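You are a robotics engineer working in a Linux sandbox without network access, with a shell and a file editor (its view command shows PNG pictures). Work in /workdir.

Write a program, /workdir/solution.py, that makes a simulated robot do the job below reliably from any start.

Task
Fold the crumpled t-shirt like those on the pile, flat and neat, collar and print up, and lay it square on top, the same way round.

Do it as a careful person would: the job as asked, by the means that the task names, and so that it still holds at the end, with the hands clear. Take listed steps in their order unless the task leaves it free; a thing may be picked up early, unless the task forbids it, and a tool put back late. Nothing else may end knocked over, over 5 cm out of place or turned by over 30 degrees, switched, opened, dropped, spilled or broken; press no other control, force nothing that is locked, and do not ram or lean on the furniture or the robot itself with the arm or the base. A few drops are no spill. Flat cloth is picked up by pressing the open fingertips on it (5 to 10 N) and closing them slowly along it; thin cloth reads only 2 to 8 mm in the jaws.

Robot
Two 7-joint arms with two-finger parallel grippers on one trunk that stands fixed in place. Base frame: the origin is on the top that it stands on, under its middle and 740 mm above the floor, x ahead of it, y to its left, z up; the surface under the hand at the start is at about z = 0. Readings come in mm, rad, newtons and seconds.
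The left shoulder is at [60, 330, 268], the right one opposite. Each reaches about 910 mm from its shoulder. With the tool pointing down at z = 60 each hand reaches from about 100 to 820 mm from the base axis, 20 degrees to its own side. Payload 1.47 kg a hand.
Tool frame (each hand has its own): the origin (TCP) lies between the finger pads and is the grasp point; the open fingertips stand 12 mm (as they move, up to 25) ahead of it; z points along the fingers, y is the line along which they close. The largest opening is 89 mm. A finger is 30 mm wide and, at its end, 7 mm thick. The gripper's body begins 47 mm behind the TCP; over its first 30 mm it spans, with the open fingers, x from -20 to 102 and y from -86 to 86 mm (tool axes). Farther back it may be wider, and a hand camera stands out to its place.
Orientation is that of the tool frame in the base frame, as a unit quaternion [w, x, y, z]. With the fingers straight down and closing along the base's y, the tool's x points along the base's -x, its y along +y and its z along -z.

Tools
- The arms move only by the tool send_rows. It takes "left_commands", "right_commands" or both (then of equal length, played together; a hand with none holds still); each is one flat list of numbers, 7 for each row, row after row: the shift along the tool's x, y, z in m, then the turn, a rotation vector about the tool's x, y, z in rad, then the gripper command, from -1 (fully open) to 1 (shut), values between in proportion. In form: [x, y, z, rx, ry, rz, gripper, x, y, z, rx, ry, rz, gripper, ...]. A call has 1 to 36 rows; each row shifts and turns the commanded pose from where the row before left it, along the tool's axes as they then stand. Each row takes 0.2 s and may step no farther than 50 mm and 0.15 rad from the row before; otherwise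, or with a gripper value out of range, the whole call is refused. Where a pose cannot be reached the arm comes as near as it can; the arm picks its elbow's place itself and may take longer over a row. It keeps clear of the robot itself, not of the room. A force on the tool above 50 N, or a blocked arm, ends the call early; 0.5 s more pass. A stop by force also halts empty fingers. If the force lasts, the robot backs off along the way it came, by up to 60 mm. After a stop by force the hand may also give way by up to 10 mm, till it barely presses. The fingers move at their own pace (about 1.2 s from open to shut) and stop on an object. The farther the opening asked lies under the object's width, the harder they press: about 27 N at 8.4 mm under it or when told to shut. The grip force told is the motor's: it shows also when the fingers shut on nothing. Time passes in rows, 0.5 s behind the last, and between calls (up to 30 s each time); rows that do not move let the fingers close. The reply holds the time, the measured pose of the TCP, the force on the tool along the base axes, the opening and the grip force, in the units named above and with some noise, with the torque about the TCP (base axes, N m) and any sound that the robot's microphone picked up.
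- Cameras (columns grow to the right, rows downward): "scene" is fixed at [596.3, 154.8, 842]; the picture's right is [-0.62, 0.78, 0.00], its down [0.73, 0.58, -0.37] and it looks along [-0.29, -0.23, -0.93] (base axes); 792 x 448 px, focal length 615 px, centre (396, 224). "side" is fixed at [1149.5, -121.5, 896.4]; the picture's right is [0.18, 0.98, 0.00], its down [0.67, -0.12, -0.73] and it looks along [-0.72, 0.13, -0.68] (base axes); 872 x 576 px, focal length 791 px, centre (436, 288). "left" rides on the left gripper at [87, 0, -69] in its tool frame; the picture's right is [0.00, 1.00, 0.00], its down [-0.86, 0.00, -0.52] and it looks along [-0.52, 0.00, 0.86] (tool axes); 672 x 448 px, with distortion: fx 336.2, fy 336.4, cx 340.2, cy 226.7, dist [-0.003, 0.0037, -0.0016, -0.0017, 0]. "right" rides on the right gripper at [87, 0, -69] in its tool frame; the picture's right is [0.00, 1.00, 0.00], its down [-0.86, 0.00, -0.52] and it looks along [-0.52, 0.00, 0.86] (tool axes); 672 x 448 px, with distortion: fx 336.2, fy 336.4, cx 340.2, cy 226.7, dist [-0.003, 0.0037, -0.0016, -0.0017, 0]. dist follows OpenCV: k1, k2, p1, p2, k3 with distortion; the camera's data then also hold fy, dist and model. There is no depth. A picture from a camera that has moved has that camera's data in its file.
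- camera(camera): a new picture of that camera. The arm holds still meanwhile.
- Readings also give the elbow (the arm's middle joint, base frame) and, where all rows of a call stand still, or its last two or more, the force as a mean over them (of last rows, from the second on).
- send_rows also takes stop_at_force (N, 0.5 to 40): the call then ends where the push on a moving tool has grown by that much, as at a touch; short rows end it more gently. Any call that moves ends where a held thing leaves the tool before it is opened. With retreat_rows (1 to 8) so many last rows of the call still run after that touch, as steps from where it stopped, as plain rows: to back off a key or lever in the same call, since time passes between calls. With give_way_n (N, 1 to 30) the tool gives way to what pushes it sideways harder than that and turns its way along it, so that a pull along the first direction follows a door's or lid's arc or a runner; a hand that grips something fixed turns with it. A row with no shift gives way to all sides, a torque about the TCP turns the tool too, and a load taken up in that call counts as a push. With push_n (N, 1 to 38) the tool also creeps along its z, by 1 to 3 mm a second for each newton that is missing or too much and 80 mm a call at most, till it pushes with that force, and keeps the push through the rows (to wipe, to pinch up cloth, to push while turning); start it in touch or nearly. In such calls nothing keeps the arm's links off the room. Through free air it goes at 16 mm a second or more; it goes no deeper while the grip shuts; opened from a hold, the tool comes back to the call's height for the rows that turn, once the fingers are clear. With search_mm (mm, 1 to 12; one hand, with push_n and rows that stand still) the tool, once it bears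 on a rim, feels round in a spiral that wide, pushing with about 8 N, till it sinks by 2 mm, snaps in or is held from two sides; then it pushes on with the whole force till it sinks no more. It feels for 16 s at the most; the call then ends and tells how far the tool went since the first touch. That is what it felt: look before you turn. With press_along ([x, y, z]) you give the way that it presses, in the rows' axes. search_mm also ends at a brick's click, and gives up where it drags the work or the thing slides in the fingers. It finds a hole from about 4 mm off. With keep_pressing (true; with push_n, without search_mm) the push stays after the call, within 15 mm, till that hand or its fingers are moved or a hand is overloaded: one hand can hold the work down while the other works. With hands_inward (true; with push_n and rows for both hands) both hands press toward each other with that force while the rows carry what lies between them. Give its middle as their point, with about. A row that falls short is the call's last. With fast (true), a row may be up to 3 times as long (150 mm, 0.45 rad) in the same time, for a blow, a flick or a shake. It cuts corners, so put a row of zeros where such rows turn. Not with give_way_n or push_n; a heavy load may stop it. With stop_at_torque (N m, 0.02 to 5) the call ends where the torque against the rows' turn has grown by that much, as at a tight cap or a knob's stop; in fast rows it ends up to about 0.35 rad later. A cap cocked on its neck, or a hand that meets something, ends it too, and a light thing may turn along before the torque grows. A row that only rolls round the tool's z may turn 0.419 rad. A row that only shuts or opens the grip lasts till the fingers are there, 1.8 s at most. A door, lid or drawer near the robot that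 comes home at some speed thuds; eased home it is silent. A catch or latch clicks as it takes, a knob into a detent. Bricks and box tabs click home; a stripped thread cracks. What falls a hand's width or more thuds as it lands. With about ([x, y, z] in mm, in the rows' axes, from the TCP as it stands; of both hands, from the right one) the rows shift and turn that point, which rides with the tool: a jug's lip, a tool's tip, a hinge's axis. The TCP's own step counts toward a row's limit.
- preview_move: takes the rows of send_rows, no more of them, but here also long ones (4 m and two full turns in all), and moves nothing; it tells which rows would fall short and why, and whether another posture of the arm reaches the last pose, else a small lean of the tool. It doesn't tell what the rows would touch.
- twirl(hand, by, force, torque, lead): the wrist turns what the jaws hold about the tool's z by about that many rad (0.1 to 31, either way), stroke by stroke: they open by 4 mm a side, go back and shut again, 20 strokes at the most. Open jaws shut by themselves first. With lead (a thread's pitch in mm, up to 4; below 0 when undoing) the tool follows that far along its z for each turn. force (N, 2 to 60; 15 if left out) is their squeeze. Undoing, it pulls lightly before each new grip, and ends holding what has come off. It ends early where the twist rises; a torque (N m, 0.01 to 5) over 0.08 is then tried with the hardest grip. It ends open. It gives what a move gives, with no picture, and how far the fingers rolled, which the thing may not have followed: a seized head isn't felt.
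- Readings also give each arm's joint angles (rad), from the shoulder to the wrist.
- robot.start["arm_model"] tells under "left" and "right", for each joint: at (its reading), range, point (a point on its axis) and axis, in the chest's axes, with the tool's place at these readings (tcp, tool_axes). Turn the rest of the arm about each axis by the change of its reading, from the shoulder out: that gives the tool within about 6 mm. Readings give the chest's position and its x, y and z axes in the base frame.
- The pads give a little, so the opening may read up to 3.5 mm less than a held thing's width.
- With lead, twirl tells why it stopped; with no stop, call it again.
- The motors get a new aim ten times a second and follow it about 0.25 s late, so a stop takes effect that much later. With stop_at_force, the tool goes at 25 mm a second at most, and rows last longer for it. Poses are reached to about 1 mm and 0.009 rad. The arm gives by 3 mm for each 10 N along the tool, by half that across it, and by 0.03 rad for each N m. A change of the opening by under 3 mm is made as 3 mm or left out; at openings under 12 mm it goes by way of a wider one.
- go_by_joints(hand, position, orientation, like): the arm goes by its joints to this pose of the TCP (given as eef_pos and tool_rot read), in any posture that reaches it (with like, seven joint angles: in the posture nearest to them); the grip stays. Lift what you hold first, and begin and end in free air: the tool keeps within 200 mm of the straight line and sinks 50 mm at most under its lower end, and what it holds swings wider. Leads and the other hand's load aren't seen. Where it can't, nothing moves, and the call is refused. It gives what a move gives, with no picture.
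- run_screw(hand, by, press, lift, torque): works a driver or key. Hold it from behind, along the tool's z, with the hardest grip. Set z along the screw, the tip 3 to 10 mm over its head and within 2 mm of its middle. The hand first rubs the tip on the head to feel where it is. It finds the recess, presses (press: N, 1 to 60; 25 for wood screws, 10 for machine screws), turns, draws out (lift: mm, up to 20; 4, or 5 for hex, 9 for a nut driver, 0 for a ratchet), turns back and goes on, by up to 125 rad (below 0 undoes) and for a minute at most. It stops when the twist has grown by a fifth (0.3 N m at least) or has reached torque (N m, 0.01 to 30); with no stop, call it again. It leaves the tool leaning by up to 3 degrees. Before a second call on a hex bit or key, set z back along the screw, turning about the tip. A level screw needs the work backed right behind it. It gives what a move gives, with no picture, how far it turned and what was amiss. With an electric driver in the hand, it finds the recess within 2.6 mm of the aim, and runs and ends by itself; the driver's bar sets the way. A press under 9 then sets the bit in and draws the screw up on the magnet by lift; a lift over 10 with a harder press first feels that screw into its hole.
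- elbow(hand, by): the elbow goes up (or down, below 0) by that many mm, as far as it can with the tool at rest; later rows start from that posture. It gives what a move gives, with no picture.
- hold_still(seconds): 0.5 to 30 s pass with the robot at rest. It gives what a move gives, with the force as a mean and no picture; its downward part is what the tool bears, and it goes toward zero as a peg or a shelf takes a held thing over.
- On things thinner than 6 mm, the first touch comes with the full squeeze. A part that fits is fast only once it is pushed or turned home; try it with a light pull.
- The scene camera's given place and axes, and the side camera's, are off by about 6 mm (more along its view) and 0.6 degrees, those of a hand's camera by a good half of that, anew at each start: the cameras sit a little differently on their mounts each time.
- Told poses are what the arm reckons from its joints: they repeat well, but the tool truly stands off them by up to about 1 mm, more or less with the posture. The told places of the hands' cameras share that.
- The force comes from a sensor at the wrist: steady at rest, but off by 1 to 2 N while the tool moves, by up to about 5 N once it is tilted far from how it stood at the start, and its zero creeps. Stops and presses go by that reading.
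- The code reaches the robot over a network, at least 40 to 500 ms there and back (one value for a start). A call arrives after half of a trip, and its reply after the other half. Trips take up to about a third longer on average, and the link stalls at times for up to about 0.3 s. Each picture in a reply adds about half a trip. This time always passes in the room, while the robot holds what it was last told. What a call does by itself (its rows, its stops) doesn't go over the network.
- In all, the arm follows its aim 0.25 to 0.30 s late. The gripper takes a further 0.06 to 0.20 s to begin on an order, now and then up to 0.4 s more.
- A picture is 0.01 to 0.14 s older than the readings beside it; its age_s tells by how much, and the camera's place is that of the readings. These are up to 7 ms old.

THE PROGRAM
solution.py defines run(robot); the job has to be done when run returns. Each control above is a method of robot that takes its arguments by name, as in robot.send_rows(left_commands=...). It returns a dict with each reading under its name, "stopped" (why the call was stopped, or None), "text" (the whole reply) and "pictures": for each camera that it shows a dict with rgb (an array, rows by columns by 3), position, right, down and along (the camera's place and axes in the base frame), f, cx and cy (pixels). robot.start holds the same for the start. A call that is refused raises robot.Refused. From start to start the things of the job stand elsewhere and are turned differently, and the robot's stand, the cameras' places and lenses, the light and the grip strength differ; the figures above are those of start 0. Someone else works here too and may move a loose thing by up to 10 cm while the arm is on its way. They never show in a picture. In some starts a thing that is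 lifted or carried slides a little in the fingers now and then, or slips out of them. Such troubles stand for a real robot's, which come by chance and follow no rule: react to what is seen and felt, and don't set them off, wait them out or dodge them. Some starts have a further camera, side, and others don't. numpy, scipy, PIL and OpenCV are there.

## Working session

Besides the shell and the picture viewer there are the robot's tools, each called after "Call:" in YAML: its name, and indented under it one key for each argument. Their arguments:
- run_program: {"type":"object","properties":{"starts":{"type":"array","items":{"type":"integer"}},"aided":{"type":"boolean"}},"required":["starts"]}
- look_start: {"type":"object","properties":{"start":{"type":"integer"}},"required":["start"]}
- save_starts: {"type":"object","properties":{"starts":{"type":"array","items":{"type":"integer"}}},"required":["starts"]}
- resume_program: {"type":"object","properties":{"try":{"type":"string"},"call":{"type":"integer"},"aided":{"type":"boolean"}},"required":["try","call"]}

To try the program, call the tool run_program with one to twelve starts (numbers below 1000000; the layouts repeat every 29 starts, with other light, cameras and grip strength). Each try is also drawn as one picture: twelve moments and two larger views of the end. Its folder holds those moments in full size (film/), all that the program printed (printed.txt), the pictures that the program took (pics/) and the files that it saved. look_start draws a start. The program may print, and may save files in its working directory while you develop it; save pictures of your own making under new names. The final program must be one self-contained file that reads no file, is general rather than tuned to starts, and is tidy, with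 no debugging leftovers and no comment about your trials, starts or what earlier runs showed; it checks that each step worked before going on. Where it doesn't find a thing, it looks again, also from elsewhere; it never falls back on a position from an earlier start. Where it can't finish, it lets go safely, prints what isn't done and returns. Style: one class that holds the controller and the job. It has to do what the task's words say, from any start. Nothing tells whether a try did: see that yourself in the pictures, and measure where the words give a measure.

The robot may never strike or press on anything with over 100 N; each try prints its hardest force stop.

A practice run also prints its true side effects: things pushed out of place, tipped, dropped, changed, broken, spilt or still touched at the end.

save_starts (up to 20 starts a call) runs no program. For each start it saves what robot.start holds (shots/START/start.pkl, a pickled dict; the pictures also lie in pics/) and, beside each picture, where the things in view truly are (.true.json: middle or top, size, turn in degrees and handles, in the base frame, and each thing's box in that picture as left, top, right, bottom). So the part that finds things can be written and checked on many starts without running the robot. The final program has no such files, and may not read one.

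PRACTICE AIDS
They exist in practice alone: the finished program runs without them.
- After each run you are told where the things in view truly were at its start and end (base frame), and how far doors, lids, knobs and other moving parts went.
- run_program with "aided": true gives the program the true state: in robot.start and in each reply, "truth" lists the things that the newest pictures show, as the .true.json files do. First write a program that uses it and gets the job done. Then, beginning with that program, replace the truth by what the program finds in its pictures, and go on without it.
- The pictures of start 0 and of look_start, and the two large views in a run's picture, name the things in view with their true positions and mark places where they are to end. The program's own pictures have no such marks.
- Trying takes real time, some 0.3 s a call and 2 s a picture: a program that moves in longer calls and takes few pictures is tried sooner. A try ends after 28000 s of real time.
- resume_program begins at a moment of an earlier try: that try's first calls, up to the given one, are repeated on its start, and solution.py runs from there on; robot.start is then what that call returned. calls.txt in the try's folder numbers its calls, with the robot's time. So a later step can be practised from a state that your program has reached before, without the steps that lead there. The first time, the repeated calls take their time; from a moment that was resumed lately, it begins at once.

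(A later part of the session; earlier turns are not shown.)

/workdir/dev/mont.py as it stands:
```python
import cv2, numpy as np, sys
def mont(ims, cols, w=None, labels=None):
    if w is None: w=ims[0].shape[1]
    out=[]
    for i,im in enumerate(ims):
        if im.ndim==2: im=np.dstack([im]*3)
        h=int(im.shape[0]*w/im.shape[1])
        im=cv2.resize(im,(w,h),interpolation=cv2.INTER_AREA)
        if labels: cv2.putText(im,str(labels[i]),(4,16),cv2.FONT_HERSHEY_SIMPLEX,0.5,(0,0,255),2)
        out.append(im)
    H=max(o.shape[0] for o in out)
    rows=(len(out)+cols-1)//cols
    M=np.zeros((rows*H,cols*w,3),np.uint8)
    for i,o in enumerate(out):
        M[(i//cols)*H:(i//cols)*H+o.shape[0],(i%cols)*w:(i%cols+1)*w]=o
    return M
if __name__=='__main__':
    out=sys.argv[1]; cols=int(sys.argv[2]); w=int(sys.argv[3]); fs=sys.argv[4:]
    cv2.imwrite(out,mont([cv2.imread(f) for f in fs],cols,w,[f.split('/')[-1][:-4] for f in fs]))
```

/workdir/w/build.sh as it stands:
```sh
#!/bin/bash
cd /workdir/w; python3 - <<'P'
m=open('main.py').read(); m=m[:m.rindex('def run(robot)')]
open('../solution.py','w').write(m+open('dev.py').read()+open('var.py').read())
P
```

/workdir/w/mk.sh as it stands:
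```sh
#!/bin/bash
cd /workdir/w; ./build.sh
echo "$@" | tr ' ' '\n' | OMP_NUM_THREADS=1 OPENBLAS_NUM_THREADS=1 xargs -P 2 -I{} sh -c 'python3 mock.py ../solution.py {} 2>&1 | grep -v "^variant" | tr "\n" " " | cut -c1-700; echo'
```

```bash
cd /workdir/w; sed -n 520,980p main.py
```

```text
            if (inside < -0.5).mean() < 0.03 and (inside > 0.5).mean() > 0.5 and (outside < -0.5).mean() > 0.25:
                self.pile = frame
                return True
        return False

    def find_brink(self):
        """The table's far edge: the sharpest step from pale to dark beyond the pile's fold edge."""
        line = patch(100, 480, -900, 900, 4.0)[:, ::6]
        best = []
        for way in -self.pile[1] * unit(np.arange(-30, 31)):
            places = self.pile[0] + way * line
            pale, clear = self.shade("pale", places, 0), self.shade("clear", places, 0) > 0.9
            table = (self.cloth(places, pile=True) < 0) & clear
            step = np.clip(pale[:-4] - pale[4:], -0.2, 0.2) * table[:-4] * table[4:]
            score = ndimage.uniform_filter1d(step.sum(1), 3)
            best.append((score.max(), self.pile[0] + way * line[score.argmax() + 2, 0].real, way))
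        score, *self.brink = max(best, key=lambda found: found[0])
        if score < 2:
            raise RuntimeError("the table's edge is not in sight")

    # ------------------------------------------------------------------ choosing where to work

    def trespass(self, places):
        """How far these places are off the free part of the table."""
        posts = [(0j, 45)] + [(flat(self.shoulder[h]), 63) for h in HANDS]
        depth = local(self.brink, places).real
        back = min(local(self.brink, post).real for post, _ in posts) - 60
        aside = np.minimum(abs(np.imag(places)) - 440, 400 - np.real(places))
        return np.max([self.on_pile(places), depth, back - depth, aside] + [r - abs(places - post) for post, r in posts], 0)

    def crowding(self, places, weight):
        """How bad it is for cloth to lie at these places. Far over the table's edge it must never lie."""
        depth = self.trespass(places)
        return weight * (excess(depth + 35) + 0.02 * excess(depth + 130)) + 0.3 * excess(local(self.brink, places).real - 30)

    def effort(self, places, z):
        """How awkward it is for the hands to be at these places; a hand that has none waits in its berth."""
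        cost, arms = 0.0, []
        for h in HANDS:
            base = flat(self.shoulder[h])
            place = np.asarray(places.get(h, self.berth(h)))
            arms.append(base + (place - base)[..., None] * np.linspace(0.3, 1, 5))
            if h in places:
                reach = abs(place - base)
                nearest = np.interp(z, (100, 450, 620, 720), (225, 150, 150, 290))
                cost = cost + excess(reach - 690) + excess(nearest - reach) + excess(150 - abs(arms[-1]).min(-1))
                cost = cost + 0.2 * (z < 200) * excess(local(self.brink, place).real + 60) + excess(100 + 0.12 * z - place.real)
                cost = cost + excess(np.minimum(abs(place.imag) - 420, 430 - place.real)) * (z < 200)
        return cost + excess(210 - abs(arms[0][..., None] - arms[1][..., None, :]).min((-1, -2)))

    def plan(self, cloth, moments, then):
        """The cost and the frame of the best site for a drape.

        cloth: (local place, weight) of what is to lie on the free table. moments: (hands' local places, z) on the
        way. then: the hands' local places for the next pinch, as alternatives."""
        def cost(frame):
            def at(places):
                return {h: world(frame, place) for h, place in places.items()}
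            room = sum(self.crowding(world(frame, place), weight) for place, weight in cloth)
            way = sum(self.effort(at(places), z) for places, z in moments) / len(moments)
            return room + 2 * way + np.min([self.effort(at(places), 0) for places in then], 0) + 0.005 * abs(frame[0] - here)

        here = self.pair()[0]
        origins, ways = patch(60, 780, -420, 420, 30.0), unit(np.arange(0, 360, 10))
        for _ in range(2):
            origins, ways = (grid.ravel() for grid in np.meshgrid(origins, ways))
            costs = cost((origins, ways))
            frame = origins[costs.argmin()], ways[costs.argmin()]
            origins, ways = frame[0] + patch(-30, 30, -30, 30, 6.0), frame[1] * unit(np.arange(-10, 11, 2))
        return costs.min(), frame

    def nook(self, hand, wish, z, busy=None):
        """The state in which a hand is at ease over the table near the wish, and clear of where the other is busy."""
        places = wish + patch(-300, 300, -300, 300, 15.0).ravel()
        cost = 0.1 * abs(places - wish) + self.crowding(places, 0.1) + 0.3 * excess(local(self.brink, places).real + 90)
        if busy is None:
            cost += self.effort({hand: places}, z)
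        else:
            cost += self.effort({hand: places, other(hand): busy}, z) + excess(340 - abs(places - busy))
        return self.upright(hand, places[cost.argmin()], z)

    @staticmethod
    def moments(holds, way, path):
        """The hands' local places and heights along a path of (offset along way from the holds, z)."""
        return [({h: place + way * offset for h, place in holds.items()}, z) for offset, z in path]

    @staticmethod
    def drape_path(hang, drag, floor=0.0):
        """The path on which hanging cloth of this length comes to lie straight behind the hands."""
        return [(-hang - drag - 10, floor + hang + 35), (30 - 0.6 * (hang + drag), floor + 0.6 * hang), (-35, floor + 70)]

    # ------------------------------------------------------------------ draping

    def hoist(self, z, shift=0j):
        middle, angle, span = self.pair()
        self.carry([(middle + shift, angle, span, z, 0j)], slack=60)

    def landing(self, hand, place, floor, back):
        """The height and the lean with which a hand sets its hold down, pointing back along the cloth if it can."""
        leans = back * P["back"] * np.array([1, 0.5, 0])
        floor = max(floor, PILE_TOP * (self.on_pile(place) > -40))
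        states = self.reachable(hand, stance(place, floor, self.state(hand)[3], leans))
        depths = self.depth(states, 34)
        k = np.argmin(3 * self.strain(hand, states) + depths - abs(leans))
        return floor + P["low"] + depths[k], leans[k]

    def drape(self, frame, holds, way, path, span, floor=None, step=40.0, gaze=0.0):
        """Bring the hanging shirt over the start of the path and run along it.

        With a floor, the holds are set down on it. With gaze, the hands end tilted so far back along the cloth."""
        middle, line = (holds["left"] + holds["right"]) / 2, holds["left"] - holds["right"]
        angle = 90 + wrap(azimuth(frame[1] * line) - 90)
        ways = [(world(frame, middle + way * offset), angle, span, z, 0j) for offset, z in path]
        here, facing, _ = self.pair()
        self.carry([(here + (ways[0][0] - here) * 0.25, facing + (angle - facing) * 0.25, span, path[0][1], 0j), ways[0]], rest=2, slack=60)
        ways[-1] = (*ways[-1][:4], -frame[1] * way * gaze)
        if floor is not None:
            z, lean = map(np.array, zip(*(self.landing(h, world(frame, holds[h]), floor, -frame[1] * way) for h in HANDS)))
            ways[-1] = (*ways[-1][:2], (span + abs(line)) / 2, np.maximum(ways[-1][3], z + 20), lean)
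            ways.append((world(frame, middle), angle, abs(line), z, lean))
        self.carry(ways[1:], step=step, slack=60)

    # ------------------------------------------------------------------ the job

    def survey(self):
        """Find the pile and the table's edge."""
        for h in HANDS:
            self.unwind(h)
        self.view()
        for elsewhere in (None, 450 + 400j, 650 + 100j, 500 - 350j):
            if elsewhere is not None:
                self.look(elsewhere, z=520)
            if self.find_pile(450 + 0j, 750):
                self.find_brink()
                places = patch(300, 440, -100, 100, 10.0)
                self.middle = places.flat[np.argmin(self.trespass(places) + 0.3 * abs(places - 400))]
                return
        raise RuntimeError("the pile is not in sight")

    def take_lobe(self):
        """Pinch the lobe that sticks out farthest from the lying shirt, and tell with which hand."""
        places = patch(0, 900, -700, 700, 4.0)
        for elsewhere in (None, 420, 420 - 250j, 420 + 250j):
            if elsewhere is not None:
                self.look(elsewhere)
            inside = ndimage.distance_transform_edt(self.cloth(places, 40) > 0.3)
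            if inside.max() > 8:
                break
        else:
            raise RuntimeError("the shirt is not in sight")
        middle = places.flat[inside.argmax()]
        self.look(middle)
        hand, place, ridge = self.lobe(self.outline(middle, 360, height=12))
        self.move({other(hand): [self.waiting(other(hand))]}, slack=80)
        self.pinch({hand: place}, ridge, thickness=20)
        return hand

    def lobe(self, points):
        """The hand, the place and the ridge for the point that is farthest from the cloth's broad parts."""
        cells = np.round([(points.real - points.real.min()) / 3, (points.imag - points.imag.min()) / 3]).astype(int) + 1
        mask = np.zeros(cells.max(1) + 2, bool)
        mask[tuple(cells)] = True
        inside = 3 * ndimage.distance_transform_edt(ndimage.binary_fill_holes(mask))
        out, nearest = ndimage.distance_transform_edt(inside < min(45, inside.max()), return_indices=True)
        efforts = np.array([self.effort({h: points}, 0) + 15 * (h == "left") for h in HANDS])
        k = np.argmax(3 * out[tuple(cells)] - 0.5 * efforts.min(0) - 0.3 * excess(self.trespass(points) + 15))
        way = flat(cells[:, k] - nearest[:, cells[0, k], cells[1, k]])
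        return (HANDS[efforts[:, k].argmin()], *self.end(points[abs(points - points[k]) < 75], way or 1))

    def take_end(self, free, near, way):
        """Pinch the end that trails along way, with the hand that holds the shirt out of the way."""
        holder = other(free)
        for _ in range(2):
            self.look(near, [free], 370)
            near, ridge = self.end(self.outline(near, 300), way)
            if abs(near - flat(self.tip(holder))) > 270:
                break
            self.move({holder: [self.nook(holder, near - 340 * way, 140, near)]}, slack=80)
        self.pinch({free: near}, ridge)

    def take_lowest(self, holder):
        """Let the shirt hang from one hand, trail its lowest tip on the table and take that with the other."""
        free = other(holder)
        path = self.moments({holder: 0j}, 1, [(-30, 800), (180, 590), (400, 350)])
        cloth = [(place + side, weight) for place, weight in ((-30, 1), (70, 1), (180, 0.3), (330, 0.05)) for side in (80j, -80j)]
        _, frame = self.plan(cloth, path, [{holder: 400, free: 20}])
        here = self.state(holder)
        way = [self.upright(holder, world(frame, places[holder]), z) for places, z in path]
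        self.move({free: [self.waiting(free)],
                   holder: [stance(flat(here), max(here[2], z), here[3]) for z in (60, 380)] + way[:1]}, rest=3, slack=60)
        self.move({holder: way[1:]}, slack=60)
        self.take_end(free, world(frame, 60), -frame[1])

    def spread(self):
        """Raise both holds, draw them apart and tell how far they go."""
        half = 0.5j * np.clip(norm(self.tip("left") - self.tip("right")) - 20, 250, 560)
        self.move({h: [self.state(h) * [1, 1, 0, 1, 0, 0] + stance(0j, max(self.tip(h)[2], 180), 0),
                       self.upright(h, self.middle + side, 560)] for h, side in zip(HANDS, (half, -half))}, slack=60)
        return self.stretch(730, 3.0)

    def take_sleeve(self, hemside):
        """Drape the sleeve that hangs below a diagonal hold, and take it in place of the hem's corner, which is nearer.

        hemside is the hand that is thought to hold that corner. Tells the hand that has the new hold."""
        span = self.spread()
        hang = 435 if span > 590 else 540
        path = [(-70, hang + 70), (170, hang - 170)]
        holds = {"left": 0.5j * span, "right": -0.5j * span}
        tip = 0.4 * holds[hemside]
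        cloth = [(tip + 20 + 50j, 1), (tip + 20 - 50j, 1), (tip - 80, 1), (-tip, 0.05), (-210 + tip, 0.1), (-210 - tip, 0.1)]
        _, frame = self.plan(cloth, self.moments(holds, -1, path), [{hemside: tip, other(hemside): -200 - 1.5 * tip}])
        self.drape(frame, holds, -1, path, span - 12, gaze=42)
        self.view()
        tip = self.extreme(self.outline(frame[0], 340), frame[1])
        free = min(HANDS, key=lambda h: abs(flat(self.tip(h)) - tip))
        self.move({h: [self.nook(h, world(frame, 0.6 * place - 220), 120, None if h == free else tip)]
                   for h, place in holds.items()}, slack=80)
        self.release([free], opening=60)
        self.take_end(free, tip, frame[1])
        return free

    def hem_corners(self, frame, reach=420.0):
        """The tips of the cloth to either side of a frame that points outward from the hem, as local places."""
        points = local(frame, self.outline(frame[0], reach))
        return [self.extreme(points, 1 + side) for side in (1j, -1j)]

    def flat_hem(self, frame):
        """The frame on the hem that lies straight about here, pointing outward, and its corners in it."""
        left, right = self.hem_corners(frame)
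        turn, half = unit(azimuth(left - right) - 90), abs(left - right) / 2
        hem = world(frame, (left + right) / 2), frame[1] * turn
        distance, _, rough = self.border(hem, -70, 1, 70, np.linspace(-150, 150, 7))
        if not SIDE - 35 < half < SIDE + 25 or abs(azimuth(turn)) > 25 or abs(distance - 70) > 30 or rough > 22:
            raise RuntimeError("the hem doesn't lie flat")
        return hem, (1j * half, -1j * half)

    def take_corners(self, hem, corners, order):
        """Pinch the side seams just inside the corners of the hem; order tells which hand takes which."""
        places = {}
        for h, corner, side in zip(order, corners, (1j, -1j)):
            start = corner - P["hem_in"] - 60 * side
            places[h] = world(hem, start + side * (min(self.edge(hem, start, side, 60), 85) - P["hem_side"]))
        self.pinch(places, azimuth(hem[1]) + 90)

    def take_hem(self, holder):
        """Drape the hem of the shirt that hangs from its sleeves, and if it lies flat, take both its corners."""
        span, free = self.spread(), other(holder)
        path = [(-60, 575), (180, 335)]
        cloth = [(place, weight) for side in (1j, -1j) for place, weight in (
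            (10 + SIDE * side, 1), (-30 + SIDE * side, 1), (-90 + SIDE * side, 0.2), (0, 0.5), (-230 + 150 * side, 0.03), (-300, 0.02))]
        sites = []
        for side in (1j, -1j):
            holds = {"left": side * span / 2, "right": -side * span / 2}
            then = [{"left": side * 210 - 30, "right": -side * 210 - 30}]
            sites.append((*self.plan(cloth, self.moments(holds, -1, path), then), holds))
        _, frame, holds = min(sites, key=lambda site: site[0])
        self.drape(frame, holds, -1, path, span - 12)
        for hand, lookers in ((free, [free]), (holder, HANDS)):
            self.move({hand: [self.nook(hand, world(frame, 0.5 * holds[hand] - 240), 120)]}, slack=80)
            self.release([hand], opening=60)
            self.look(world(frame, -40), lookers)
            hem, corners = self.flat_hem(frame)
        self.take_corners(hem, corners, HANDS if holds["left"].imag > 0 else HANDS[::-1])

    def open_out(self):
        """Go from tip to tip until the hands hold the two corners of the hem.

        Below a sleeve hangs the far corner of the hem, below these two the other sleeve, and below both sleeves the hem."""
        holder = next((h for h in HANDS if self.holds(h)), None) or self.take_lobe()
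        self.take_lowest(holder)
        self.take_hem(self.take_sleeve(other(holder)))

    def change_hands(self):
        """Set the corners of the hem down one behind the other, and take each with the other hand."""
        path = [(-250, 690), (-230, 270), (-30, 70)]
        cloth = [(line + side, weight) for line, weight in ((30, 1), (-60, 0.3)) for side in (190j, -190j)] + [(-250, 0.03)]
        sites = []
        for side in (180j, -180j):
            holds = {"left": side, "right": -side}
            sites.append((*self.plan(cloth, self.moments(holds, 1, path + [(0, 20)]), [{"left": -side, "right": side}]), holds))
        _, frame, holds = min(sites, key=lambda site: site[0])
        self.drape(frame, holds, 1, path, 360, floor=0)
        self.release(HANDS, 25 * frame[1])
        self.look(frame[0])
        corners = self.hem_corners(frame, 300)
        if max(abs(corner - 20 - side) for corner, side in zip(corners, (195j, -195j))) > 80:
            raise RuntimeError("the corners of the hem don't lie where they were set down")
        self.take_corners(frame, corners, HANDS[::-1] if holds["left"].imag > 0 else HANDS)

    def share(self, frame, ends):
        """Give two local places to the hands, whichever way is easier."""
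        return min((dict(zip(HANDS, order)) for order in (ends, ends[::-1])),
                   key=lambda holds: self.effort({h: world(frame, place) for h, place in holds.items()}, 0))

    def lay_out(self):
        """Lay the shirt out from its hem with the print up; the hem's end is let down in pleats."""
        hang, end = COLLAR - HEM - 25, FOLD - 50 - P["run"]
        path = [(end - COLLAR + 5, hang + 35), (end + 25, hang - 200), (end + 125, hang - 295), (end + 230, hang - 400)]
        holds = {"left": end + 215j, "right": end - 215j}
        cloth = [(place, weight) for side in (1j, -1j) for place, weight in (
            (SHOULDER + 150 * side, 0.02), (50 + 270 * side, 0.02), (20 + 90 * side, 0.3), (FOLD + 80 * side, 0.5),
            (FOLD + SIDE * side, 1), (end + SIDE * side, 0.3))]
        _, frame = self.plan(cloth, self.moments(holds, -1, path + [(0, 30)]), [{"left": FOLD + 210j, "right": FOLD - 210j}])
        for changed in (False, True):
            span = self.spread()
            if not 360 < span < 510:
                raise RuntimeError("the hands don't hold the hem")
            self.drape(frame, holds, -1, path[:-1], span - 10, gaze=48)
            self.view()
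            prints = [found for found in self.prints(frame[0], 190, 6) if abs(found[0] - self.pile[0]) > 60]
            if prints or changed:
                break
            self.change_hands()
        if not prints or abs(azimuth(prints[0][1] / frame[1])) > 25:
            raise RuntimeError("the shirt doesn't come to lie with its print up")
        self.carry([(world(frame, end - offset), self.pair()[1], span - 15, z, 0j) for offset, z in (path[-1], (0, 32))], slack=60)
        self.release(HANDS, opening=50)
        self.shirt = frame

    def find_shirt(self, z):
        """Look for the print where the shirt was laid, and from elsewhere if it isn't there."""
        for aside in (0, -120):
            self.look(world(self.shirt, 20) + aside)
            self.find_pile(self.pile[0], 130)
            frames = [frame for frame in self.prints(self.shirt[0], 160, z) if abs(frame[0] - self.pile[0]) > 150]
            if frames:
                return frames[0]
        raise RuntimeError("the print is not in sight")

    @staticmethod
    def crease_ends(side):
        return [FOLD + 18 + CREASE * side, SHOULDER - P["tuck_in"] + CREASE * side]

    def halve(self):
        """Pinch both side seams at the fold, and drape the shirt with the hem half under the chest."""
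        frame = self.find_shirt(6)
        frame = frame[0], unit(azimuth(frame[1] + self.shirt[1]))
        widths = [min(self.edge(frame, P["halve_a"] - 40 * k, side, SIDE, band=12) + 10 * k for k in (0, 1)) for side in (1j, -1j)]
        if not 400 < sum(widths) < 520:
            raise RuntimeError("the shirt doesn't lie flat")
        ends = self.share(frame, [P["halve_a"] + side * (width - 18) for side, width in zip((1j, -1j), widths)])
        lip = P["halve_w"] / 2
        holds = {h: FOLD + lip + 220j * np.sign(place.imag) for h, place in ends.items()}
        path = self.drape_path(COLLAR - FOLD - lip, 30)
        cloth = [(place, weight) for side in (1j, -1j) for place, weight in (
            (SHOULDER + CREASE * side, 0.3), (40 + CREASE * side, 0.3), (FOLD + CREASE * side, 1), (FOLD + SIDE * side, 0.2),
            (50 + 300 * side, 0.02), (COLLAR, 0.1), (40, 0.5), (FOLD, 0.5))]
        creases = [dict(zip(HANDS, self.crease_ends(side)[::order])) for side in (1j, -1j) for order in (1, -1)]
        _, site = self.plan(cloth, self.moments(holds, -1, path + [(0, 20)]), creases)
        self.pinch({h: world(frame, place) for h, place in ends.items()}, azimuth(frame[1]) + 90,
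                   {h: world(site, place) for h, place in holds.items()}, opening=P["halve_w"])
        self.hoist(200)
        self.drape(site, holds, -1, path, self.stretch(510, P["halve_pull"]) - 5, floor=0)
        self.release(HANDS, -25 * site[1])
        self.shirt = site

    def squared(self, frame, reach, height):
        """The print's frame squared with the fold edge, and where that edge lies in it."""
        distance, turn, _ = self.border(frame, 0j, -1, -FOLD, np.linspace(-reach, reach, 9), height=height)
        if abs(azimuth(turn)) > 12 or abs(distance + FOLD) > 35:
            raise RuntimeError("the fold doesn't lie square under the print")
        return (frame[0], frame[1] * turn), -distance

    @staticmethod
    def shoulder_holds(tops, sides):
        """Where the hands take the folded shirt, whose shoulders and sides lie so far from the print at each hand."""
        return {h: top - P["stack_end"] + way * (side - P["stack_in"]) for h, top, side, way in zip(HANDS, tops, sides, (-1j, 1j))}

    def tuck(self):
        """Hang the halved shirt from one crease, lay the far side down first and the rest back over it."""
        frame, fold = self.squared(self.find_shirt(10), 170, 10)
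        lip = P["tuck_w"] / 2 - 3
        hang, turn_z = SLEEVE + CREASE - lip, P["turn_z"]
        far = lip - 2 * CREASE + 8
        path = [(far + hang - turn_z + 25, hang + 35), (far + 60, turn_z + 95), (far - 25, turn_z + 20), (far, turn_z),
                (far + 45, turn_z - 35), (-35, 70)]
        cloth = [(end + side * 150, 1) for end in (FOLD, 40, COLLAR) for side in (1j, 0, -1j)]
        then = [self.shoulder_holds([SHOULDER + 15] * 2, [PILE_WIDTH / 2] * 2)]
        sites = []
        for side in (1j, -1j):
            shoulder = self.edge(frame, CREASE * side, 1, SHOULDER, height=10)
            ends = [fold + 18 + CREASE * side, min(shoulder, SHOULDER + 10, 2 * fold - HEM + 5) - P["tuck_in"] + CREASE * side]
            for order in (1, -1):
                places = dict(zip(HANDS, world(frame, np.array(ends[::order]))))
                holds = {h: end - side * (lip + 4) for h, end in zip(HANDS, ends[::order])}
                cost, site = self.plan(cloth, self.moments(holds, side, path + [(0, 20)]), then)
                cost += 2 * self.effort(places, 0) + sum(excess(self.trespass(place) + 40) for place in places.values())
                sites.append((cost, site, side, places, holds))
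        _, site, side, places, holds = min(sites, key=lambda option: option[0])
        self.pinch(places, azimuth(frame[1]), {h: world(site, place) for h, place in holds.items()},
                   opening=P["tuck_w"], force=P["tuck_f"], thickness=12)
        self.hoist(200, -frame[1] * side * 70)
        span = self.stretch(abs(places["left"] - places["right"]) * 1.1, P["tuck_pull"]) - 4
        self.drape(site, holds, side, path, span, floor=8, step=30)
        self.release(HANDS, 25 * site[1] * side)
        self.shirt = site

    def stack(self):
        """Carry the folded shirt by its shoulders, and drape it on the pile with its fold edge first."""
        frame, fold = self.squared(self.find_shirt(18), 90, 16)
        borders = [self.border(frame, 0j, way, CREASE, np.linspace(-100, 150, 11) * -way.imag, height=16) for way in (-1j, 1j)]
        sides = [border[0] for border in borders]
        collar = max(self.edge(frame, 72 * way, 1, COLLAR, band=4, height=10) for way in (1j, -1j))
        tops = [min(self.edge(frame, way * (side - P["stack_in"]), 1, SHOULDER + 15, height=16), max(2 * fold - HEM + 15, SHOULDER))
                for way, side in zip((-1j, 1j), sides)]
        self.size = (fold, collar, sides, tops)
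        self.look(world(self.pile, PILE_MIDDLE), ["left"])
        if not self.find_pile(self.pile[0], 160):
            self.survey()
        site = world(self.pile, PILE_MIDDLE - complex(fold + collar, sides[1] - sides[0]) / 2), self.pile[1]
        holds = self.shoulder_holds([min(tops)] * 2, sides)
        hang = holds["left"].real - fold
        path = self.drape_path(hang, P["stack_drag"], PILE_TOP)
        offsets, z = path[0][0] + np.arange(0, 90, 3.0), path[0][1] + 25
        strains = [self.strain(h, self.reachable(h, stance(world(site, place + offsets), z, 0))) for h, place in holds.items()]
        start = offsets[np.argmin(np.maximum(np.max(strains, 0), 30))]
        path[:1] = [(start, z), (start + 8, z - 45)]
        site = world(site, np.clip(start + hang + 10, 0, 14)), site[1]
        self.pinch({h: world(frame, place) for h, place in holds.items()}, azimuth(frame[1]) + 90,
                   {h: world(site, place) for h, place in holds.items()}, opening=P["stack_w"], force=P["stack_f"], thickness=22)
        self.hoist(220, -110 * frame[1])
        self.drape(site, holds, 1, path, abs(holds["left"] - holds["right"]) * P["stack_pull"], floor=PILE_TOP + 8, step=30)
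        self.release(HANDS, P["stack_sweep"] * site[1])
        self.shirt = site

    def inspect(self):
        self.look(world(self.pile, PILE_MIDDLE))

    def recover(self):
        """Get both arms free and into a good posture; one hand may keep its hold."""
        held = [h for h in HANDS if self.holds(h)][:1]
        free = [h for h in HANDS if h not in held]
        steps = [lambda: self.fingers(free, [60]),
                 lambda: self.move({h: [self.state(h) + stance(side, max(200 - self.tip(h)[2], 0), 0)] for h, side in zip(HANDS, (50j, -50j))}),
                 lambda: self.move({h: [self.waiting(h)] for h in free}),
                 lambda: [self.unwind(h) for h in HANDS if self.wound(h)],
                 lambda: held or self.look(self.middle)]
        for step in steps:
            try:
                step()
            except RuntimeError as trouble:
                print("While getting clear:", trouble)

    def work(self):
        self.survey()
        while self.now["clock"] < PATIENCE:
            try:
                for step in (self.open_out, self.lay_out, self.halve, self.tuck, self.stack, self.inspect):
                    step()
                return
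            except RuntimeError as trouble:
                print("Starting over:", trouble)
                self.recover()


def run(robot):
    ShirtFolder(robot).work()
```

```bash
cd /workdir/w; cat dev.py; cat mock.py; cat /tmp/h.py; cat ../dev/show.py
```

```text
# ======================= development wrapper =======================
import time, traceback, functools, os
MOCK = "MOCK" in os.environ


def R(x):
    if isinstance(x, dict): return {k[0] if k in HANDS else k: R(v) for k, v in x.items()}
    if isinstance(x, (list, tuple)): return [R(v) for v in x]
    if isinstance(x, np.ndarray): return R(x.tolist())
    if isinstance(x, complex): return f"{azimuth(x):.1f}deg" if abs(abs(x) - 1) < 1e-6 else (round(x.real), round(x.imag))
    if isinstance(x, float): return round(float(x), 1)
    return x


class Dev(ShirtFolder):
    def __init__(self, robot):
        super().__init__(robot)
        self.file, self.t0, self.calls, self.stage, self.top = open("log.txt", "a"), time.time(), 0, "", None
        self.has_side = "side" in robot.start["pictures"] or getattr(robot, "has_side", False)

    def log(self, *a):
        print(f"[{self.calls}] t={self.now['clock']:.0f} w={time.time()-self.t0:.0f}", *a, file=self.file, flush=True)

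    def call(self, name, **kw):
        if self.now["clock"] > P.get("limit", 1e9): raise TimeoutError("dev limit")
        try:
            reply = super().call(name, **kw)
        finally:
            self.calls += 1
        if name != "camera":
            self.log("    ", name[:4], (reply["stopped"] or "")[:70], *[f"|{h[0]} {np.round(self.state(h)).astype(int).tolist()} w={self.width(h)} F={reply[h+'_ft_force']} q={np.round(reply[h+'_joint angles'],1).tolist()}" for h in HANDS])
            for line in reply.get("text", "").split("\n"):
                if any(k in line for k in ("reach", "sound", "short", "slip")): self.log("    !", line[:300])
        for t in reply.get("truth", []):
            if "work" in t["name"] and name == "camera":
                self.log("   truth", np.round(t["own_corners"]).astype(int).tolist(), np.round(t["neck"]).astype(int).tolist(), {k: v for k, v in t.items() if k not in ("own_corners", "neck", "name", "box")})
        return reply

    def snap(self, tag):
        if self.has_side and not MOCK and P.get("snaps", True):
            try: self.call("camera", camera="side"); self.log("SIDE", self.stage, tag)
            except RuntimeError: self.has_side = False

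    def view(self, hands=HANDS):
        super().view(hands)
        G = patch(-50, 1000, -650, 750, 2.0)[::-1, ::-1]
        top, best = np.zeros(G.shape + (3,), np.float32), np.full(G.shape, 1e9)
        z = {"stack": 16, "inspect": 55}.get(self.stage, 6)
        for h, v in zip(hands, self.views):
            u, w, _ = self.project(v, solid(G, z)); u, w = u.astype("f"), w.astype("f")
            rgb = cv2.remap(v["rgb"].astype("f") / self.white[h], u, w, cv2.INTER_LINEAR)
            d = abs(G - flat(v["position"])) + 1e4 * (cv2.remap(v["clear"], u, w, cv2.INTER_NEAREST) < 0.5) + 1e5 * (rgb.max(2) == 0)
            rgb[d > 1e4] *= 0.6
            top[d < best], best = rgb[d < best], np.minimum(d, best)
        self.top = np.clip(np.maximum(top[..., ::-1], 0) ** 0.8 * 235, 0, 255).astype(np.uint8).copy()
        self.name = f"v{self.calls:03d}_{self.stage}.jpg"
        if self.pile: self.line(world(self.pile, PILE_MIDDLE + np.array([180 + 140j, 180 - 140j, -180 - 140j, -180 + 140j, 180 + 140j])), (0, 200, 0))
        if self.brink: self.line(world(self.brink, np.array([-1500j, 1500j])), (0, 200, 200))
        self.mark([])

    @staticmethod
    def px(p): return int(round((750 - p.imag) / 2)), int(round((1000 - p.real) / 2))

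    def line(self, pts, colour):
        for a, b in zip(pts[:-1], pts[1:]): cv2.line(self.top, self.px(a), self.px(b), colour, 1)

    def mark(self, points, colour=(0, 0, 255)):
        if self.top is not None:
            for p in points: cv2.circle(self.top, self.px(p), 2, colour, -1)
            cv2.imwrite(self.name, self.top, [cv2.IMWRITE_JPEG_QUALITY, 92])

    def pinch(self, places, *a, **k):
        self.log("PINCH", R(places), R(a), R(k)); self.mark(places.values())
        super().pinch(places, *a, **k)
        if MOCK: self.log("   HELD", {h: np.round(self.robot.cloth.uv[p[0]]).astype(int).tolist() for h, p in self.robot.cloth.pins.items()})

    def move(self, paths, *a, **k):
        t = self.tracks(paths, 47.0); gap = self.gap(*np.broadcast_arrays(*(t.get(h, self.state(h)[None]) for h in HANDS))).min()
        if gap < 20: self.log("GAP", round(gap))
        super().move(paths, *a, **k)

    def squared(self, frame, *a):
        try: result = super().squared(frame, *a)
        except RuntimeError as e:
            self.log("IGNORED", e); result = frame, FOLD
        self.log("   SQUARED", R(result))
        return result

    def carry(self, ways, **k):
        super().carry(ways, **k)
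        if k.get("rest"): self.snap("hang")

    def release(self, hands, *a, **k):
        if self.stage in ("tuck", "stack"): self.snap("laid")
        super().release(hands, *a, **k)


def traced(name):
    def method(self, *a, **k):
        result = getattr(super(Dev, self), name)(*a, **k)
        self.log("  ", name.upper(), R(result))
        return result
    setattr(Dev, name, method)


def staged(name):
    def method(self, *a, **k):
        outer, self.stage = self.stage, name; self.log("=====", name)
        if MOCK: self.robot.single = name not in ("tuck", "stack")
        try:
            result = getattr(ShirtFolder, name)(self, *a, **k)
        except RuntimeError as e:
            self.log("FAILED", e); self.snap("failed")
            raise
        if name == "change_hands": self.stage = outer
        if name == "stack": self.log("SIZE", R(self.size))
        if name == "inspect": self.snap("end")
        return result
    setattr(Dev, name, method)


for _n in ("prints", "border", "end", "stretch", "find_pile", "hem_corners", "lobe", "nook"): traced(_n)
for _n in ("survey", "take_lobe", "take_lowest", "take_sleeve", "take_hem", "change_hands", "lay_out", "halve", "tuck", "stack", "inspect", "recover"): staged(_n)
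_plan = ShirtFolder.plan
def _logged_plan(self, *a):
    r = _plan(self, *a); self.log("   PLAN", R(r))
    import pickle
    self.__dict__.setdefault("plans", []).append((self.stage, self.pile, self.brink, *a, r)); pickle.dump(self.plans, open("plans.pkl", "wb"))
    return r
Dev.plan = _logged_plan


def run(robot):
    x = Dev(robot)
    key = round(robot.start["pictures"]["scene"]["position"][0]) if "scene" in robot.start["pictures"] else 0
    P.update(VARIANTS.get(key, {}))
    x.log("variant", key, P)
    print("variant", VARIANTS.get(key, {}))
    try:
        MAIN(x)
    except Exception:
        x.log(traceback.format_exc()); print(traceback.format_exc())
    print("clock", x.now["clock"], "stage", x.stage, R(getattr(x, "size", None)))
"""Kinematic robot + single-layer PBD cloth, for logic tests only."""
import sys, os, json, pickle, numpy as np, cv2
from scipy.spatial.transform import Rotation as Rot
exec(open('/workdir/dev/kin.py').read())
H=('left','right')
os.environ['MOCK']='1'
OUT=np.array([(238,0),(238,400),(288,380),(365,510),(200,625),(143,647),(72,685),(0,665)],float)
def inside(poly,P): return np.array([cv2.pointPolygonTest(poly.astype(np.float32),(float(p[0]),float(p[1])),True) for p in P])
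class Cloth:
    def __init__(s,c,rng):
        poly=np.vstack([OUT,(OUT*[-1,1])[-2::-1]]); s.poly=poly
        xs=np.r_[-365,-322,-280,np.linspace(-238,238,15),280,322,365]; ys=np.linspace(0,685,20); s.xs,s.ys=xs,ys
        G=np.stack(np.meshgrid(xs,ys,indexing='ij'),-1); d=inside(poly,G.reshape(-1,2)).reshape(G.shape[:2]); ok=d>-14
        idx=-np.ones(ok.shape,int); idx[ok]=np.arange(ok.sum()); s.uv=G[ok]; s.idx=idx
        s.groups=[]
        for (di,dj,k) in ((1,0,1),(0,1,1),(1,1,.5),(1,-1,.5),(2,0,.03),(0,2,.03)):
            E={}
            for i in range(len(xs)):
                for j in range(len(ys)):
                    a,b=i+di,j+dj
                    if 0<=a<len(xs) and 0<=b<len(ys) and ok[i,j] and ok[a,b]: E.setdefault(((i//max(di,1)) if di else (j//dj))%2,[]).append((idx[i,j],idx[a,b]))
            for e in E.values():
                e=np.array(e); s.groups.append((e[:,0],e[:,1],np.linalg.norm(s.uv[e[:,0]]-s.uv[e[:,1]],axis=1),k))
        T=[]
        for i in range(len(xs)-1):
            for j in range(len(ys)-1):
                q=[v for v in (idx[i,j],idx[i+1,j],idx[i+1,j+1],idx[i,j+1]) if v>=0]
                if len(q)>=3: T.append(q[:3])
                if len(q)==4: T.append([q[0],q[2],q[3]])
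        s.T=np.array(T)
        u=s.uv-[0,320]; a=rng.uniform(0,6.28); R=np.array([[np.cos(a),-np.sin(a)],[np.sin(a),np.cos(a)]])
        tri=lambda x,p: np.abs((x+p/2)%(2*p)-p)-p/2
        f=np.c_[tri(u[:,0]+rng.uniform(-80,80),170),tri(u[:,1]+rng.uniform(-80,80),190)]
        s.x=np.c_[f@R.T+c,2+rng.uniform(0.3,1,len(u))*np.maximum(0,100-0.8*np.linalg.norm(f,axis=1))]; s.v=s.x*0; s.pins={}; s.quiet=99
        near=lambda p:int(np.argmin(np.linalg.norm(s.uv-p,axis=1)))
        s.marks=[near(p) for p in ((238,0),(-238,0),(-365,510),(365,510),(0,665))]
    def at(s,u,v):
        i=np.searchsorted(s.xs,u)-1; j=np.searchsorted(s.ys,v)-1; a=(u-s.xs[i])/(s.xs[i+1]-s.xs[i]); b=(v-s.ys[j])/(s.ys[j+1]-s.ys[j]); X=lambda p,q:s.x[s.idx[i+p,j+q]]
        return (1-a)*(1-b)*X(0,0)+a*(1-b)*X(1,0)+(1-a)*b*X(0,1)+a*b*X(1,1)
    def step(s,dt,tips,floor):
        if not s.pins and s.quiet>12: return
        x0=s.x.copy(); s.v[:,2]-=9810*dt*0.35; s.v*=0.85; x=s.x+s.v*dt
        f=floor(x0); f=np.where(x0[:,2]<f-45,-1e4,f)
        for it in range(5):
            for h,(ii,off,geo) in s.pins.items():
                d=x-tips[h]; n=np.linalg.norm(d,axis=1)+1e-9; x=tips[h]+d*np.minimum(1,geo/n)[:,None]
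            for a,b,l,k in s.groups:
                d=x[b]-x[a]; n=np.sqrt((d*d).sum(1))+1e-9; c=d*(k*0.5*(1-l/n))[:,None]; x[a]+=c; x[b]-=c
                for h,(ii,off,geo) in s.pins.items(): x[ii]=tips[h]+off
            pen=f+2-x[:,2]; m=pen>0; x[m,2]=f[m]+2
            t=x[m,:2]-x0[m,:2]; n=np.linalg.norm(t,axis=1)+1e-9; x[m,:2]-=t*np.minimum(1,1.5*np.minimum(pen[m],3)/n)[:,None]
        s.v=(x-x0)/dt; s.x=x; s.quiet=0 if s.pins else s.quiet+1
class Refused(Exception): pass
class Robot:
    Refused=Refused
    def __init__(s,n,seed=0):
        st=pickle.load(open(f'/workdir/shots/{n}/start.pkl','rb')); s.st=st; s.L=json.load(open('/workdir/dev/layouts.json'))[str(n%29)]
        s.arm={h:Arm(st,h) for h in H}; s.q={h:np.array(st[h+'_joint angles']) for h in H}; s.w={h:89. for h in H}; s.t=0; s.n=0; s.short=[]
        s.cloth=Cloth(np.array(s.L['heap']),np.random.default_rng(seed+n))
        a=np.radians(90 if s.L['ang']==0 else 45 if s.L['ang']==45 else 0); s.u=np.array([np.cos(a),np.sin(a)]); s.v=np.array([s.u[1],-s.u[0]])
        a=np.radians(s.L['yaw']); s.pu=np.array([np.cos(a),np.sin(a)]); s.pv=np.array([s.pu[1],-s.pu[0]]); s.pc=np.array(s.L['pile'],float)
        s.start=dict(st); s.start.update(s.read()); pass
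        s.start['pictures']={c:s.render(c) for c in st['pictures']}
    def floor(s,x):
        d=x[:,:2]-s.pc; m=np.minimum(143-np.abs(d@s.pu),186-np.abs(d@s.pv))
        return np.where(x[:,:2]@s.v>s.L['edge'],-740,np.clip(m+20,0,20)*2)
    def pose(s,h): x,X,_,_=s.arm[h].fk(s.q[h]); return x,Rot.from_matrix(X)
    def tip(s,h): x,R=s.pose(h); return x+R.apply([0,0,24])
    def tension(s):
        p=s.cloth.pins
        if len(p)<2: return 0
        return max(0,np.linalg.norm(s.tip('left')-s.tip('right'))-np.linalg.norm(s.cloth.uv[p['left'][0][0]]-s.cloth.uv[p['right'][0][0]])+5)*0.15
    def read(s,stopped=None,text=''):
        r=dict(stopped=stopped,text=text,clock=round(s.t,1),pictures={})
        for h in H:
            x,R=s.pose(h); q=R.as_quat(); d=s.tip(H[h=='left'])-s.tip(h)
            r.update({h+'_eef_pos':x.round(1).tolist(),h+'_tool_rot':[q[3],*q[:3]],h+'_ft_force':(s.tension()*d/np.linalg.norm(d)).round(1).tolist(),h+'_width':3. if h in s.cloth.pins else round(s.w[h],1),h+'_gripper_force':0,h+'_joint angles':s.q[h].tolist(),h+'_elbow':s.arm[h].fk(s.q[h])[2][3].tolist()})
        return r
    def truth(s):
        x=s.cloth.x[s.cloth.marks]
        return [dict(name='blue work t-shirt',centre=s.cloth.x.mean(0).tolist(),own_corners=x[:4].tolist(),neck=x[4].tolist(),lies_open=0),dict(name='folded blue t-shirt',centre=[*s.pc,29],yaw=s.L['yaw'])]
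    def advance(s,old,n=5):
        new={h:s.tip(h) for h in H}
        for k in range(1,n+1): s.cloth.step(0.04,{h:old[h]+(new[h]-old[h])*k/n for h in H},s.floor)
        s.t+=0.04*n
    def setgrip(s,h,g):
        w=44.5*(1-g); c=s.cloth
        if w<1 and s.w[h]>=1:
            t=s.tip(h); d=np.linalg.norm(c.x-t,axis=1); ii=np.argsort(d); ii=ii[d[ii]<max(d.min()+4,22)]
            if getattr(s,'single',True):
                k=ii[np.argmax(np.linalg.norm(c.uv[ii]-[0,330],axis=1))]; ii=np.r_[k,ii[(np.linalg.norm(c.uv[ii]-c.uv[k],axis=1)<45)&(ii!=k)]]
            if d.min()<34: c.pins[h]=(ii,(c.x[ii]-t)*0.8,np.min([np.linalg.norm(c.uv-c.uv[i],axis=1) for i in ii],0)+d[ii].max()); c.quiet=0
        if w>8: c.pins.pop(h,None)
        s.w[h]=w
    def send_rows(s,left_commands=None,right_commands=None,stop_at_force=None,push_n=None,fast=False,dry=False,**kw):
        C={h:np.array(c).reshape(-1,7) for h,c in zip(H,(left_commands,right_commands)) if c is not None}; N={len(c) for c in C.values()}; m=3 if fast else 1
        if len(N)!=1 or not 1<=max(N)<=36: raise Refused('rows %s'%N)
        for c in C.values():
            if not dry and (np.linalg.norm(c[:,:3],axis=1).max()>0.05*m or np.linalg.norm(c[:,3:6],axis=1).max()>0.15*m) or np.abs(c[:,6]).max()>1 or not np.isfinite(c).all(): raise Refused('step')
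        if stop_at_force:
            C={h:np.repeat(c*([.2]*6+[1]),5,0) for h,c in C.items()}; N={5*max(N)}
        P={h:s.pose(h) for h in C}; text=''; stopped=None; T0=s.tension(); q0=dict(s.q)
        if push_n:
            for h in C:
                t=s.tip(h); P[h]=(P[h][0]+[0,0,max(s.floor(t[None])[0]+3-t[2],-60)],P[h][1])
        for k in range(max(N)):
            old={h:s.tip(h) for h in H}
            for h,c in C.items():
                x,R=P[h]; P[h]=(x+R.apply(c[k,:3]*1000),R*Rot.from_rotvec(c[k,3:6]))
                s.q[h],e=s.arm[h].ik(*P[h],s.q[h]+0.2*(s.arm[h].seed(P[h][0])-s.q[h])*[1,0,1,0,0,0,0],iters=30,margin=0.0)
                if e>0.02: text+=f'{h} hand out of reach row {k} {e:.2f} {s.q[h].round(2)}\n'
                if dry: continue
                s.setgrip(h,c[k,6]); t=s.tip(h)
                if t[2]<s.floor(t[None])[0]-6: stopped='force'; text+='hit'
            if text and not dry: s.short.append(text)
            if dry:
                if text: break
                continue
            s.advance(old,5)
            if s.tension()-T0>(stop_at_force or 50): stopped='force'
            if text or stopped: break
        if dry: s.q=q0; return dict(text=text or 'every row is in reach',stopped=None)
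        s.advance({h:s.tip(h) for h in H},12); s.n+=1
        return s.read(stopped,text)
    def preview_move(s,**kw): return s.send_rows(dry=True,**kw)
    def go_by_joints(s,hand,position,orientation,like=None):
        w,x,y,z=orientation; q,e=s.arm[hand].ik(np.array(position),Rot.from_quat([x,y,z,w]),like if like is not None else s.q[hand],iters=150)
        if e>0.02: raise Refused('cannot reach')
        old={h:s.tip(h) for h in H}; s.q[hand]=q; s.advance(old,75); s.n+=1; return s.read()
    def hold_still(s,seconds): s.advance({h:s.tip(h) for h in H},int(seconds*25)); s.n+=1; return s.read()
    def render(s,c):
        if c not in s.st['pictures']: raise Refused('no camera')
        p=dict(s.st['pictures'][c]); p.pop('dist',None)
        if c in H:
            x,R=s.pose(c); p.update(position=x+R.apply([87,0,-69]),right=R.apply([0,1,0]),down=R.apply([-.857,0,-.515]),along=R.apply([-.515,0,.857]))
        M=np.array([p['right'],p['down'],p['along']]); o=np.array(p['position']); h,w=p['rgb'].shape[:2]
        U,V=np.meshgrid(np.arange(w),np.arange(h)); D=np.dstack([(U-p['cx'])/p['f'],(V-p['cy'])/p.get('fy',p['f']),np.ones((h,w))])@M
        hit=lambda z:(o+D*((z-o[2])/np.minimum(D[...,2:],-1e-3)))[...,:2]
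        im=np.full((h,w,3),(120,117,120),np.uint8); g=hit(0); im[(g@s.v<s.L['edge'])&(g@s.v>s.L['edge']-850)&(np.abs(g@s.u)<1200)]=(215,212,205)
        for z in (2,20,40):
            g=hit(z)-s.pc; a,b=g@s.pu,g@s.pv; im[(np.abs(a)<137)&(np.abs(b-3)<175)]=(55,80,125) if z==40 else (35,50,80)
        im[(np.abs(a)<80)&(np.abs(b-8)<18)]=(225,225,225); im[(np.abs(a)<92)&(np.abs(b-41)<6)]=(220,130,70)
        cl=s.cloth; Y=(cl.x-o)@M.T; px=np.c_[Y[:,0]/Y[:,2]*p['f']+p['cx'],Y[:,1]/Y[:,2]*p.get('fy',p['f'])+p['cy']]
        X=cl.x[cl.T]; n=np.cross(X[:,1]-X[:,0],X[:,2]-X[:,0]); front=(n*(o-X[:,0])).sum(1)>0; uv=cl.uv[cl.T].mean(1)
        for i in np.argsort(X[:,:,2].mean(1)-np.abs(uv[:,0])*0.01+uv[:,1]*0.01):
            if Y[cl.T[i],2].min()<30: continue
            col=(55,80,125)
            cv2.fillConvexPoly(im,(px[cl.T[i]]*8).astype(np.int32),col,cv2.LINE_AA,3)
        for v0,v1,col in ((478,512,(225,225,225)),(454,466,(220,130,70))):
            for u0 in range(-85,85,17):
                Q=np.array([cl.at(*q) for q in ((u0,v0),(u0+17,v0),(u0+17,v1),(u0,v1))]); Z=(Q-o)@M.T
                if Z[:,2].min()>30 and np.cross(Q[1]-Q[0],Q[3]-Q[0])@(o-Q[0])>0:
                    cv2.fillConvexPoly(im,(np.c_[Z[:,0]/Z[:,2]*p['f']+p['cx'],Z[:,1]/Z[:,2]*p.get('fy',p['f'])+p['cy']]*8).astype(np.int32),col,cv2.LINE_AA,3)
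        if c in H:
            for sg in (-1,1):
                k=s.w[c]/89; cv2.fillConvexPoly(im,np.array([(340+sg*145*k,284),(340+sg*(145*k+35),284),(340+sg*(200*k+120),448),(340+sg*190*k,448),(340+sg*130*k,345)],np.int32),(35,33,30))
        p['rgb']=im; return p
    def camera(s,camera):
        p=s.render(camera); s.n+=1; cv2.imwrite(f'pics/{s.n:03d}_{camera}.png',p['rgb'][...,::-1]); s.t+=0.2
        return dict(pictures={camera:p},stopped=None,text='')
if __name__=='__main__':
    src=open(sys.argv[1]).read()
    for n in sys.argv[2:]:
        d=f'/workdir/w/mock/{n}'; os.system(f'rm -rf {d}; mkdir -p {d}/pics'); os.chdir(d)
        r=Robot(int(n)); g={'__name__':'solution'}; exec(compile(src,sys.argv[1],'exec'),g); g['run'](r)
        d=r.cloth.x[:,:2]-r.pc; a,b=d@r.pu,d@r.pv
        print('==',n,'t=%.0f'%r.t,'u %.0f..%.0f v %.0f..%.0f'%(a.min(),a.max(),b.min(),b.max()),'short',r.short[:3],flush=True)
import glob,re,json,sys,numpy as np
N=['H0','H1','S2','S3','N']
for f in sorted(glob.glob(f'runs/{sys.argv[1]}_*/log.txt'),key=lambda f:int(f.split('start')[1].split('/')[0])):
    if len(sys.argv)>2 and f.split('start')[1].split('/')[0] not in sys.argv[2:]: continue
    L=open(f).read().split('\n'); print(f); tips={}; w={}; T=None; stage=''
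    for i,l in enumerate(L):
        m=re.findall(r'\|(\w) \[(-?\d+), (-?\d+), (-?\d+).*?\] w=([\d.]+)',l)
        for h,x,y,z,ww in m: tips[h]=np.array([int(x),int(y),int(z)]); w[h]=float(ww)
        if ' truth ' in l:
            c=json.loads(l[l.index('[['):l.index(']]')+2]); n=json.loads(l[l.index(']]')+3:l.index('{')]); T=np.array(c+[n])
        def near(p,flat=False):
            d=np.linalg.norm((T-p)[:,:2 if flat else 3],axis=1); k=np.argsort(d); return f'{N[k[0]]}:{d[k[0]]:.0f}/{N[k[1]]}:{d[k[1]]:.0f}'
        head=l.split(' w=')[0]
        if '=====' in l: stage=l.split()[-1]
        if 'PINCH' in l and stage not in ('halve','tuck','stack'):
            print('  ',head,'pinch',*[f"{h} {x},{y} {near(np.array([int(x),int(y),0]))}" for h,x,y in re.findall(r"'(\w)': \((-?\d+), (-?\d+)\)",l.split('}')[0])])
        if 'SIDE' in l and 'hang' in l and stage not in ('halve','tuck','stack'): print('  ',head,'  HANG',*[f'{h} {near(tips[h])} w={w[h]}' for h in 'lr'],'span %.0f'%np.linalg.norm(tips['l']-tips['r']),'z',*T[:,2])
        if 'FAILED' in l and 'FAILED' not in ''.join(L[i-3:i]) or '====' in l and 'lay_out' not in l and 'survey' not in l: print('  ',l[:110])
        if 'PRINTS' in l and stage in ('open_out','change_hands'): print('  ',head,l[l.index('PRINTS'):][:100])
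import sys,re,glob,cv2,os
sys.path.insert(0,'/workdir/dev')
from mont import mont
# show.py out cols width kind(v|s|b) filter runs...
out,cols,w,kind,flt=sys.argv[1],int(sys.argv[2]),int(sys.argv[3]),sys.argv[4],sys.argv[5]
ims=[];labs=[]
for run in sys.argv[6:]:
    d=f'/workdir/runs/{run}'; items=[]
    tags=[(int(l[1:l.index(']')]),l.split('SIDE ')[1].strip()) for l in open(d+'/log.txt') if ' SIDE ' in l]
    fs=sorted(glob.glob(d+'/pics/*_side.png'))[-len(tags):] if tags else []
    if kind in 'sb': items+=[(k,t,f) for (k,t),f in zip(tags,fs)]
    if kind in 'vb': items+=[(int(os.path.basename(f)[1:4]),'v '+os.path.basename(f)[5:-4],f) for f in glob.glob(d+'/v*.jpg')]
    for k,t,f in sorted(items):
        if re.search(flt,t):
            im=cv2.imread(f); ims.append(cv2.resize(im,(700,int(700*im.shape[0]/im.shape[1])))); labs.append(f"{run.split('start')[1]}:{k} {t}")
cv2.imwrite(out,mont(ims,cols,w,labs))
```

```bash
cd /workdir/w; nproc; time ./mk.sh 0 1 7 10 18 19 20 9 27 3
```

```text
2
Starting over: the hem doesn't lie flat Starting over: the hem doesn't lie flat clock 149.7 stage recover None == 1 t=150 u -580..-62 v -101..402 short [] 

Starting over: the hem doesn't lie flat clock 278.7 stage inspect [-129.0, 203.0, [95.0, 146.8], [194.0, 188.0]] == 0 t=279 u -159..148 v -144..179 short [] 

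Starting over: the hem doesn't lie flat Starting over: the hem doesn't lie flat clock 144.2 stage recover None == 7 t=144 u -703..-151 v -146..371 short [] 

Starting over: the hem doesn't lie flat Starting over: the hem doesn't lie flat clock 142.5 stage recover None == 10 t=142 u -705..-93 v -177..234 short [] 

Starting over: the hem doesn't lie flat Starting over: the print is not in sight clock 271.6 stage recover None == 18 t=272 u -396..-8 v -551..-175 short [] 

Starting over: the print is not in sight clock 174.1 stage recover None == 19 t=174 u -553..-165 v 27..268 short [] 

Starting over: the hem doesn't lie flat Starting over: the hem doesn't lie flat clock 145.5 stage recover None == 20 t=145 u -162..434 v -304..294 short [] 

Starting over: the hem doesn't lie flat Starting over: the hem doesn't lie flat clock 140.5 stage recover None == 9 t=140 u -750..-219 v -287..219 short [] 

Starting over: the hem doesn't lie flat Starting over: the hem doesn't lie flat clock 138.7 stage recover None == 3 t=139 u -760..-289 v -214..361 short [] 

Starting over: the hem doesn't lie flat Starting over: the print is not in sight clock 247.6 stage recover None == 27 t=248 u -659..-257 v -325..22 short [] 

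real	2m50.620s
user	5m6.783s
sys	0m7.665s
```

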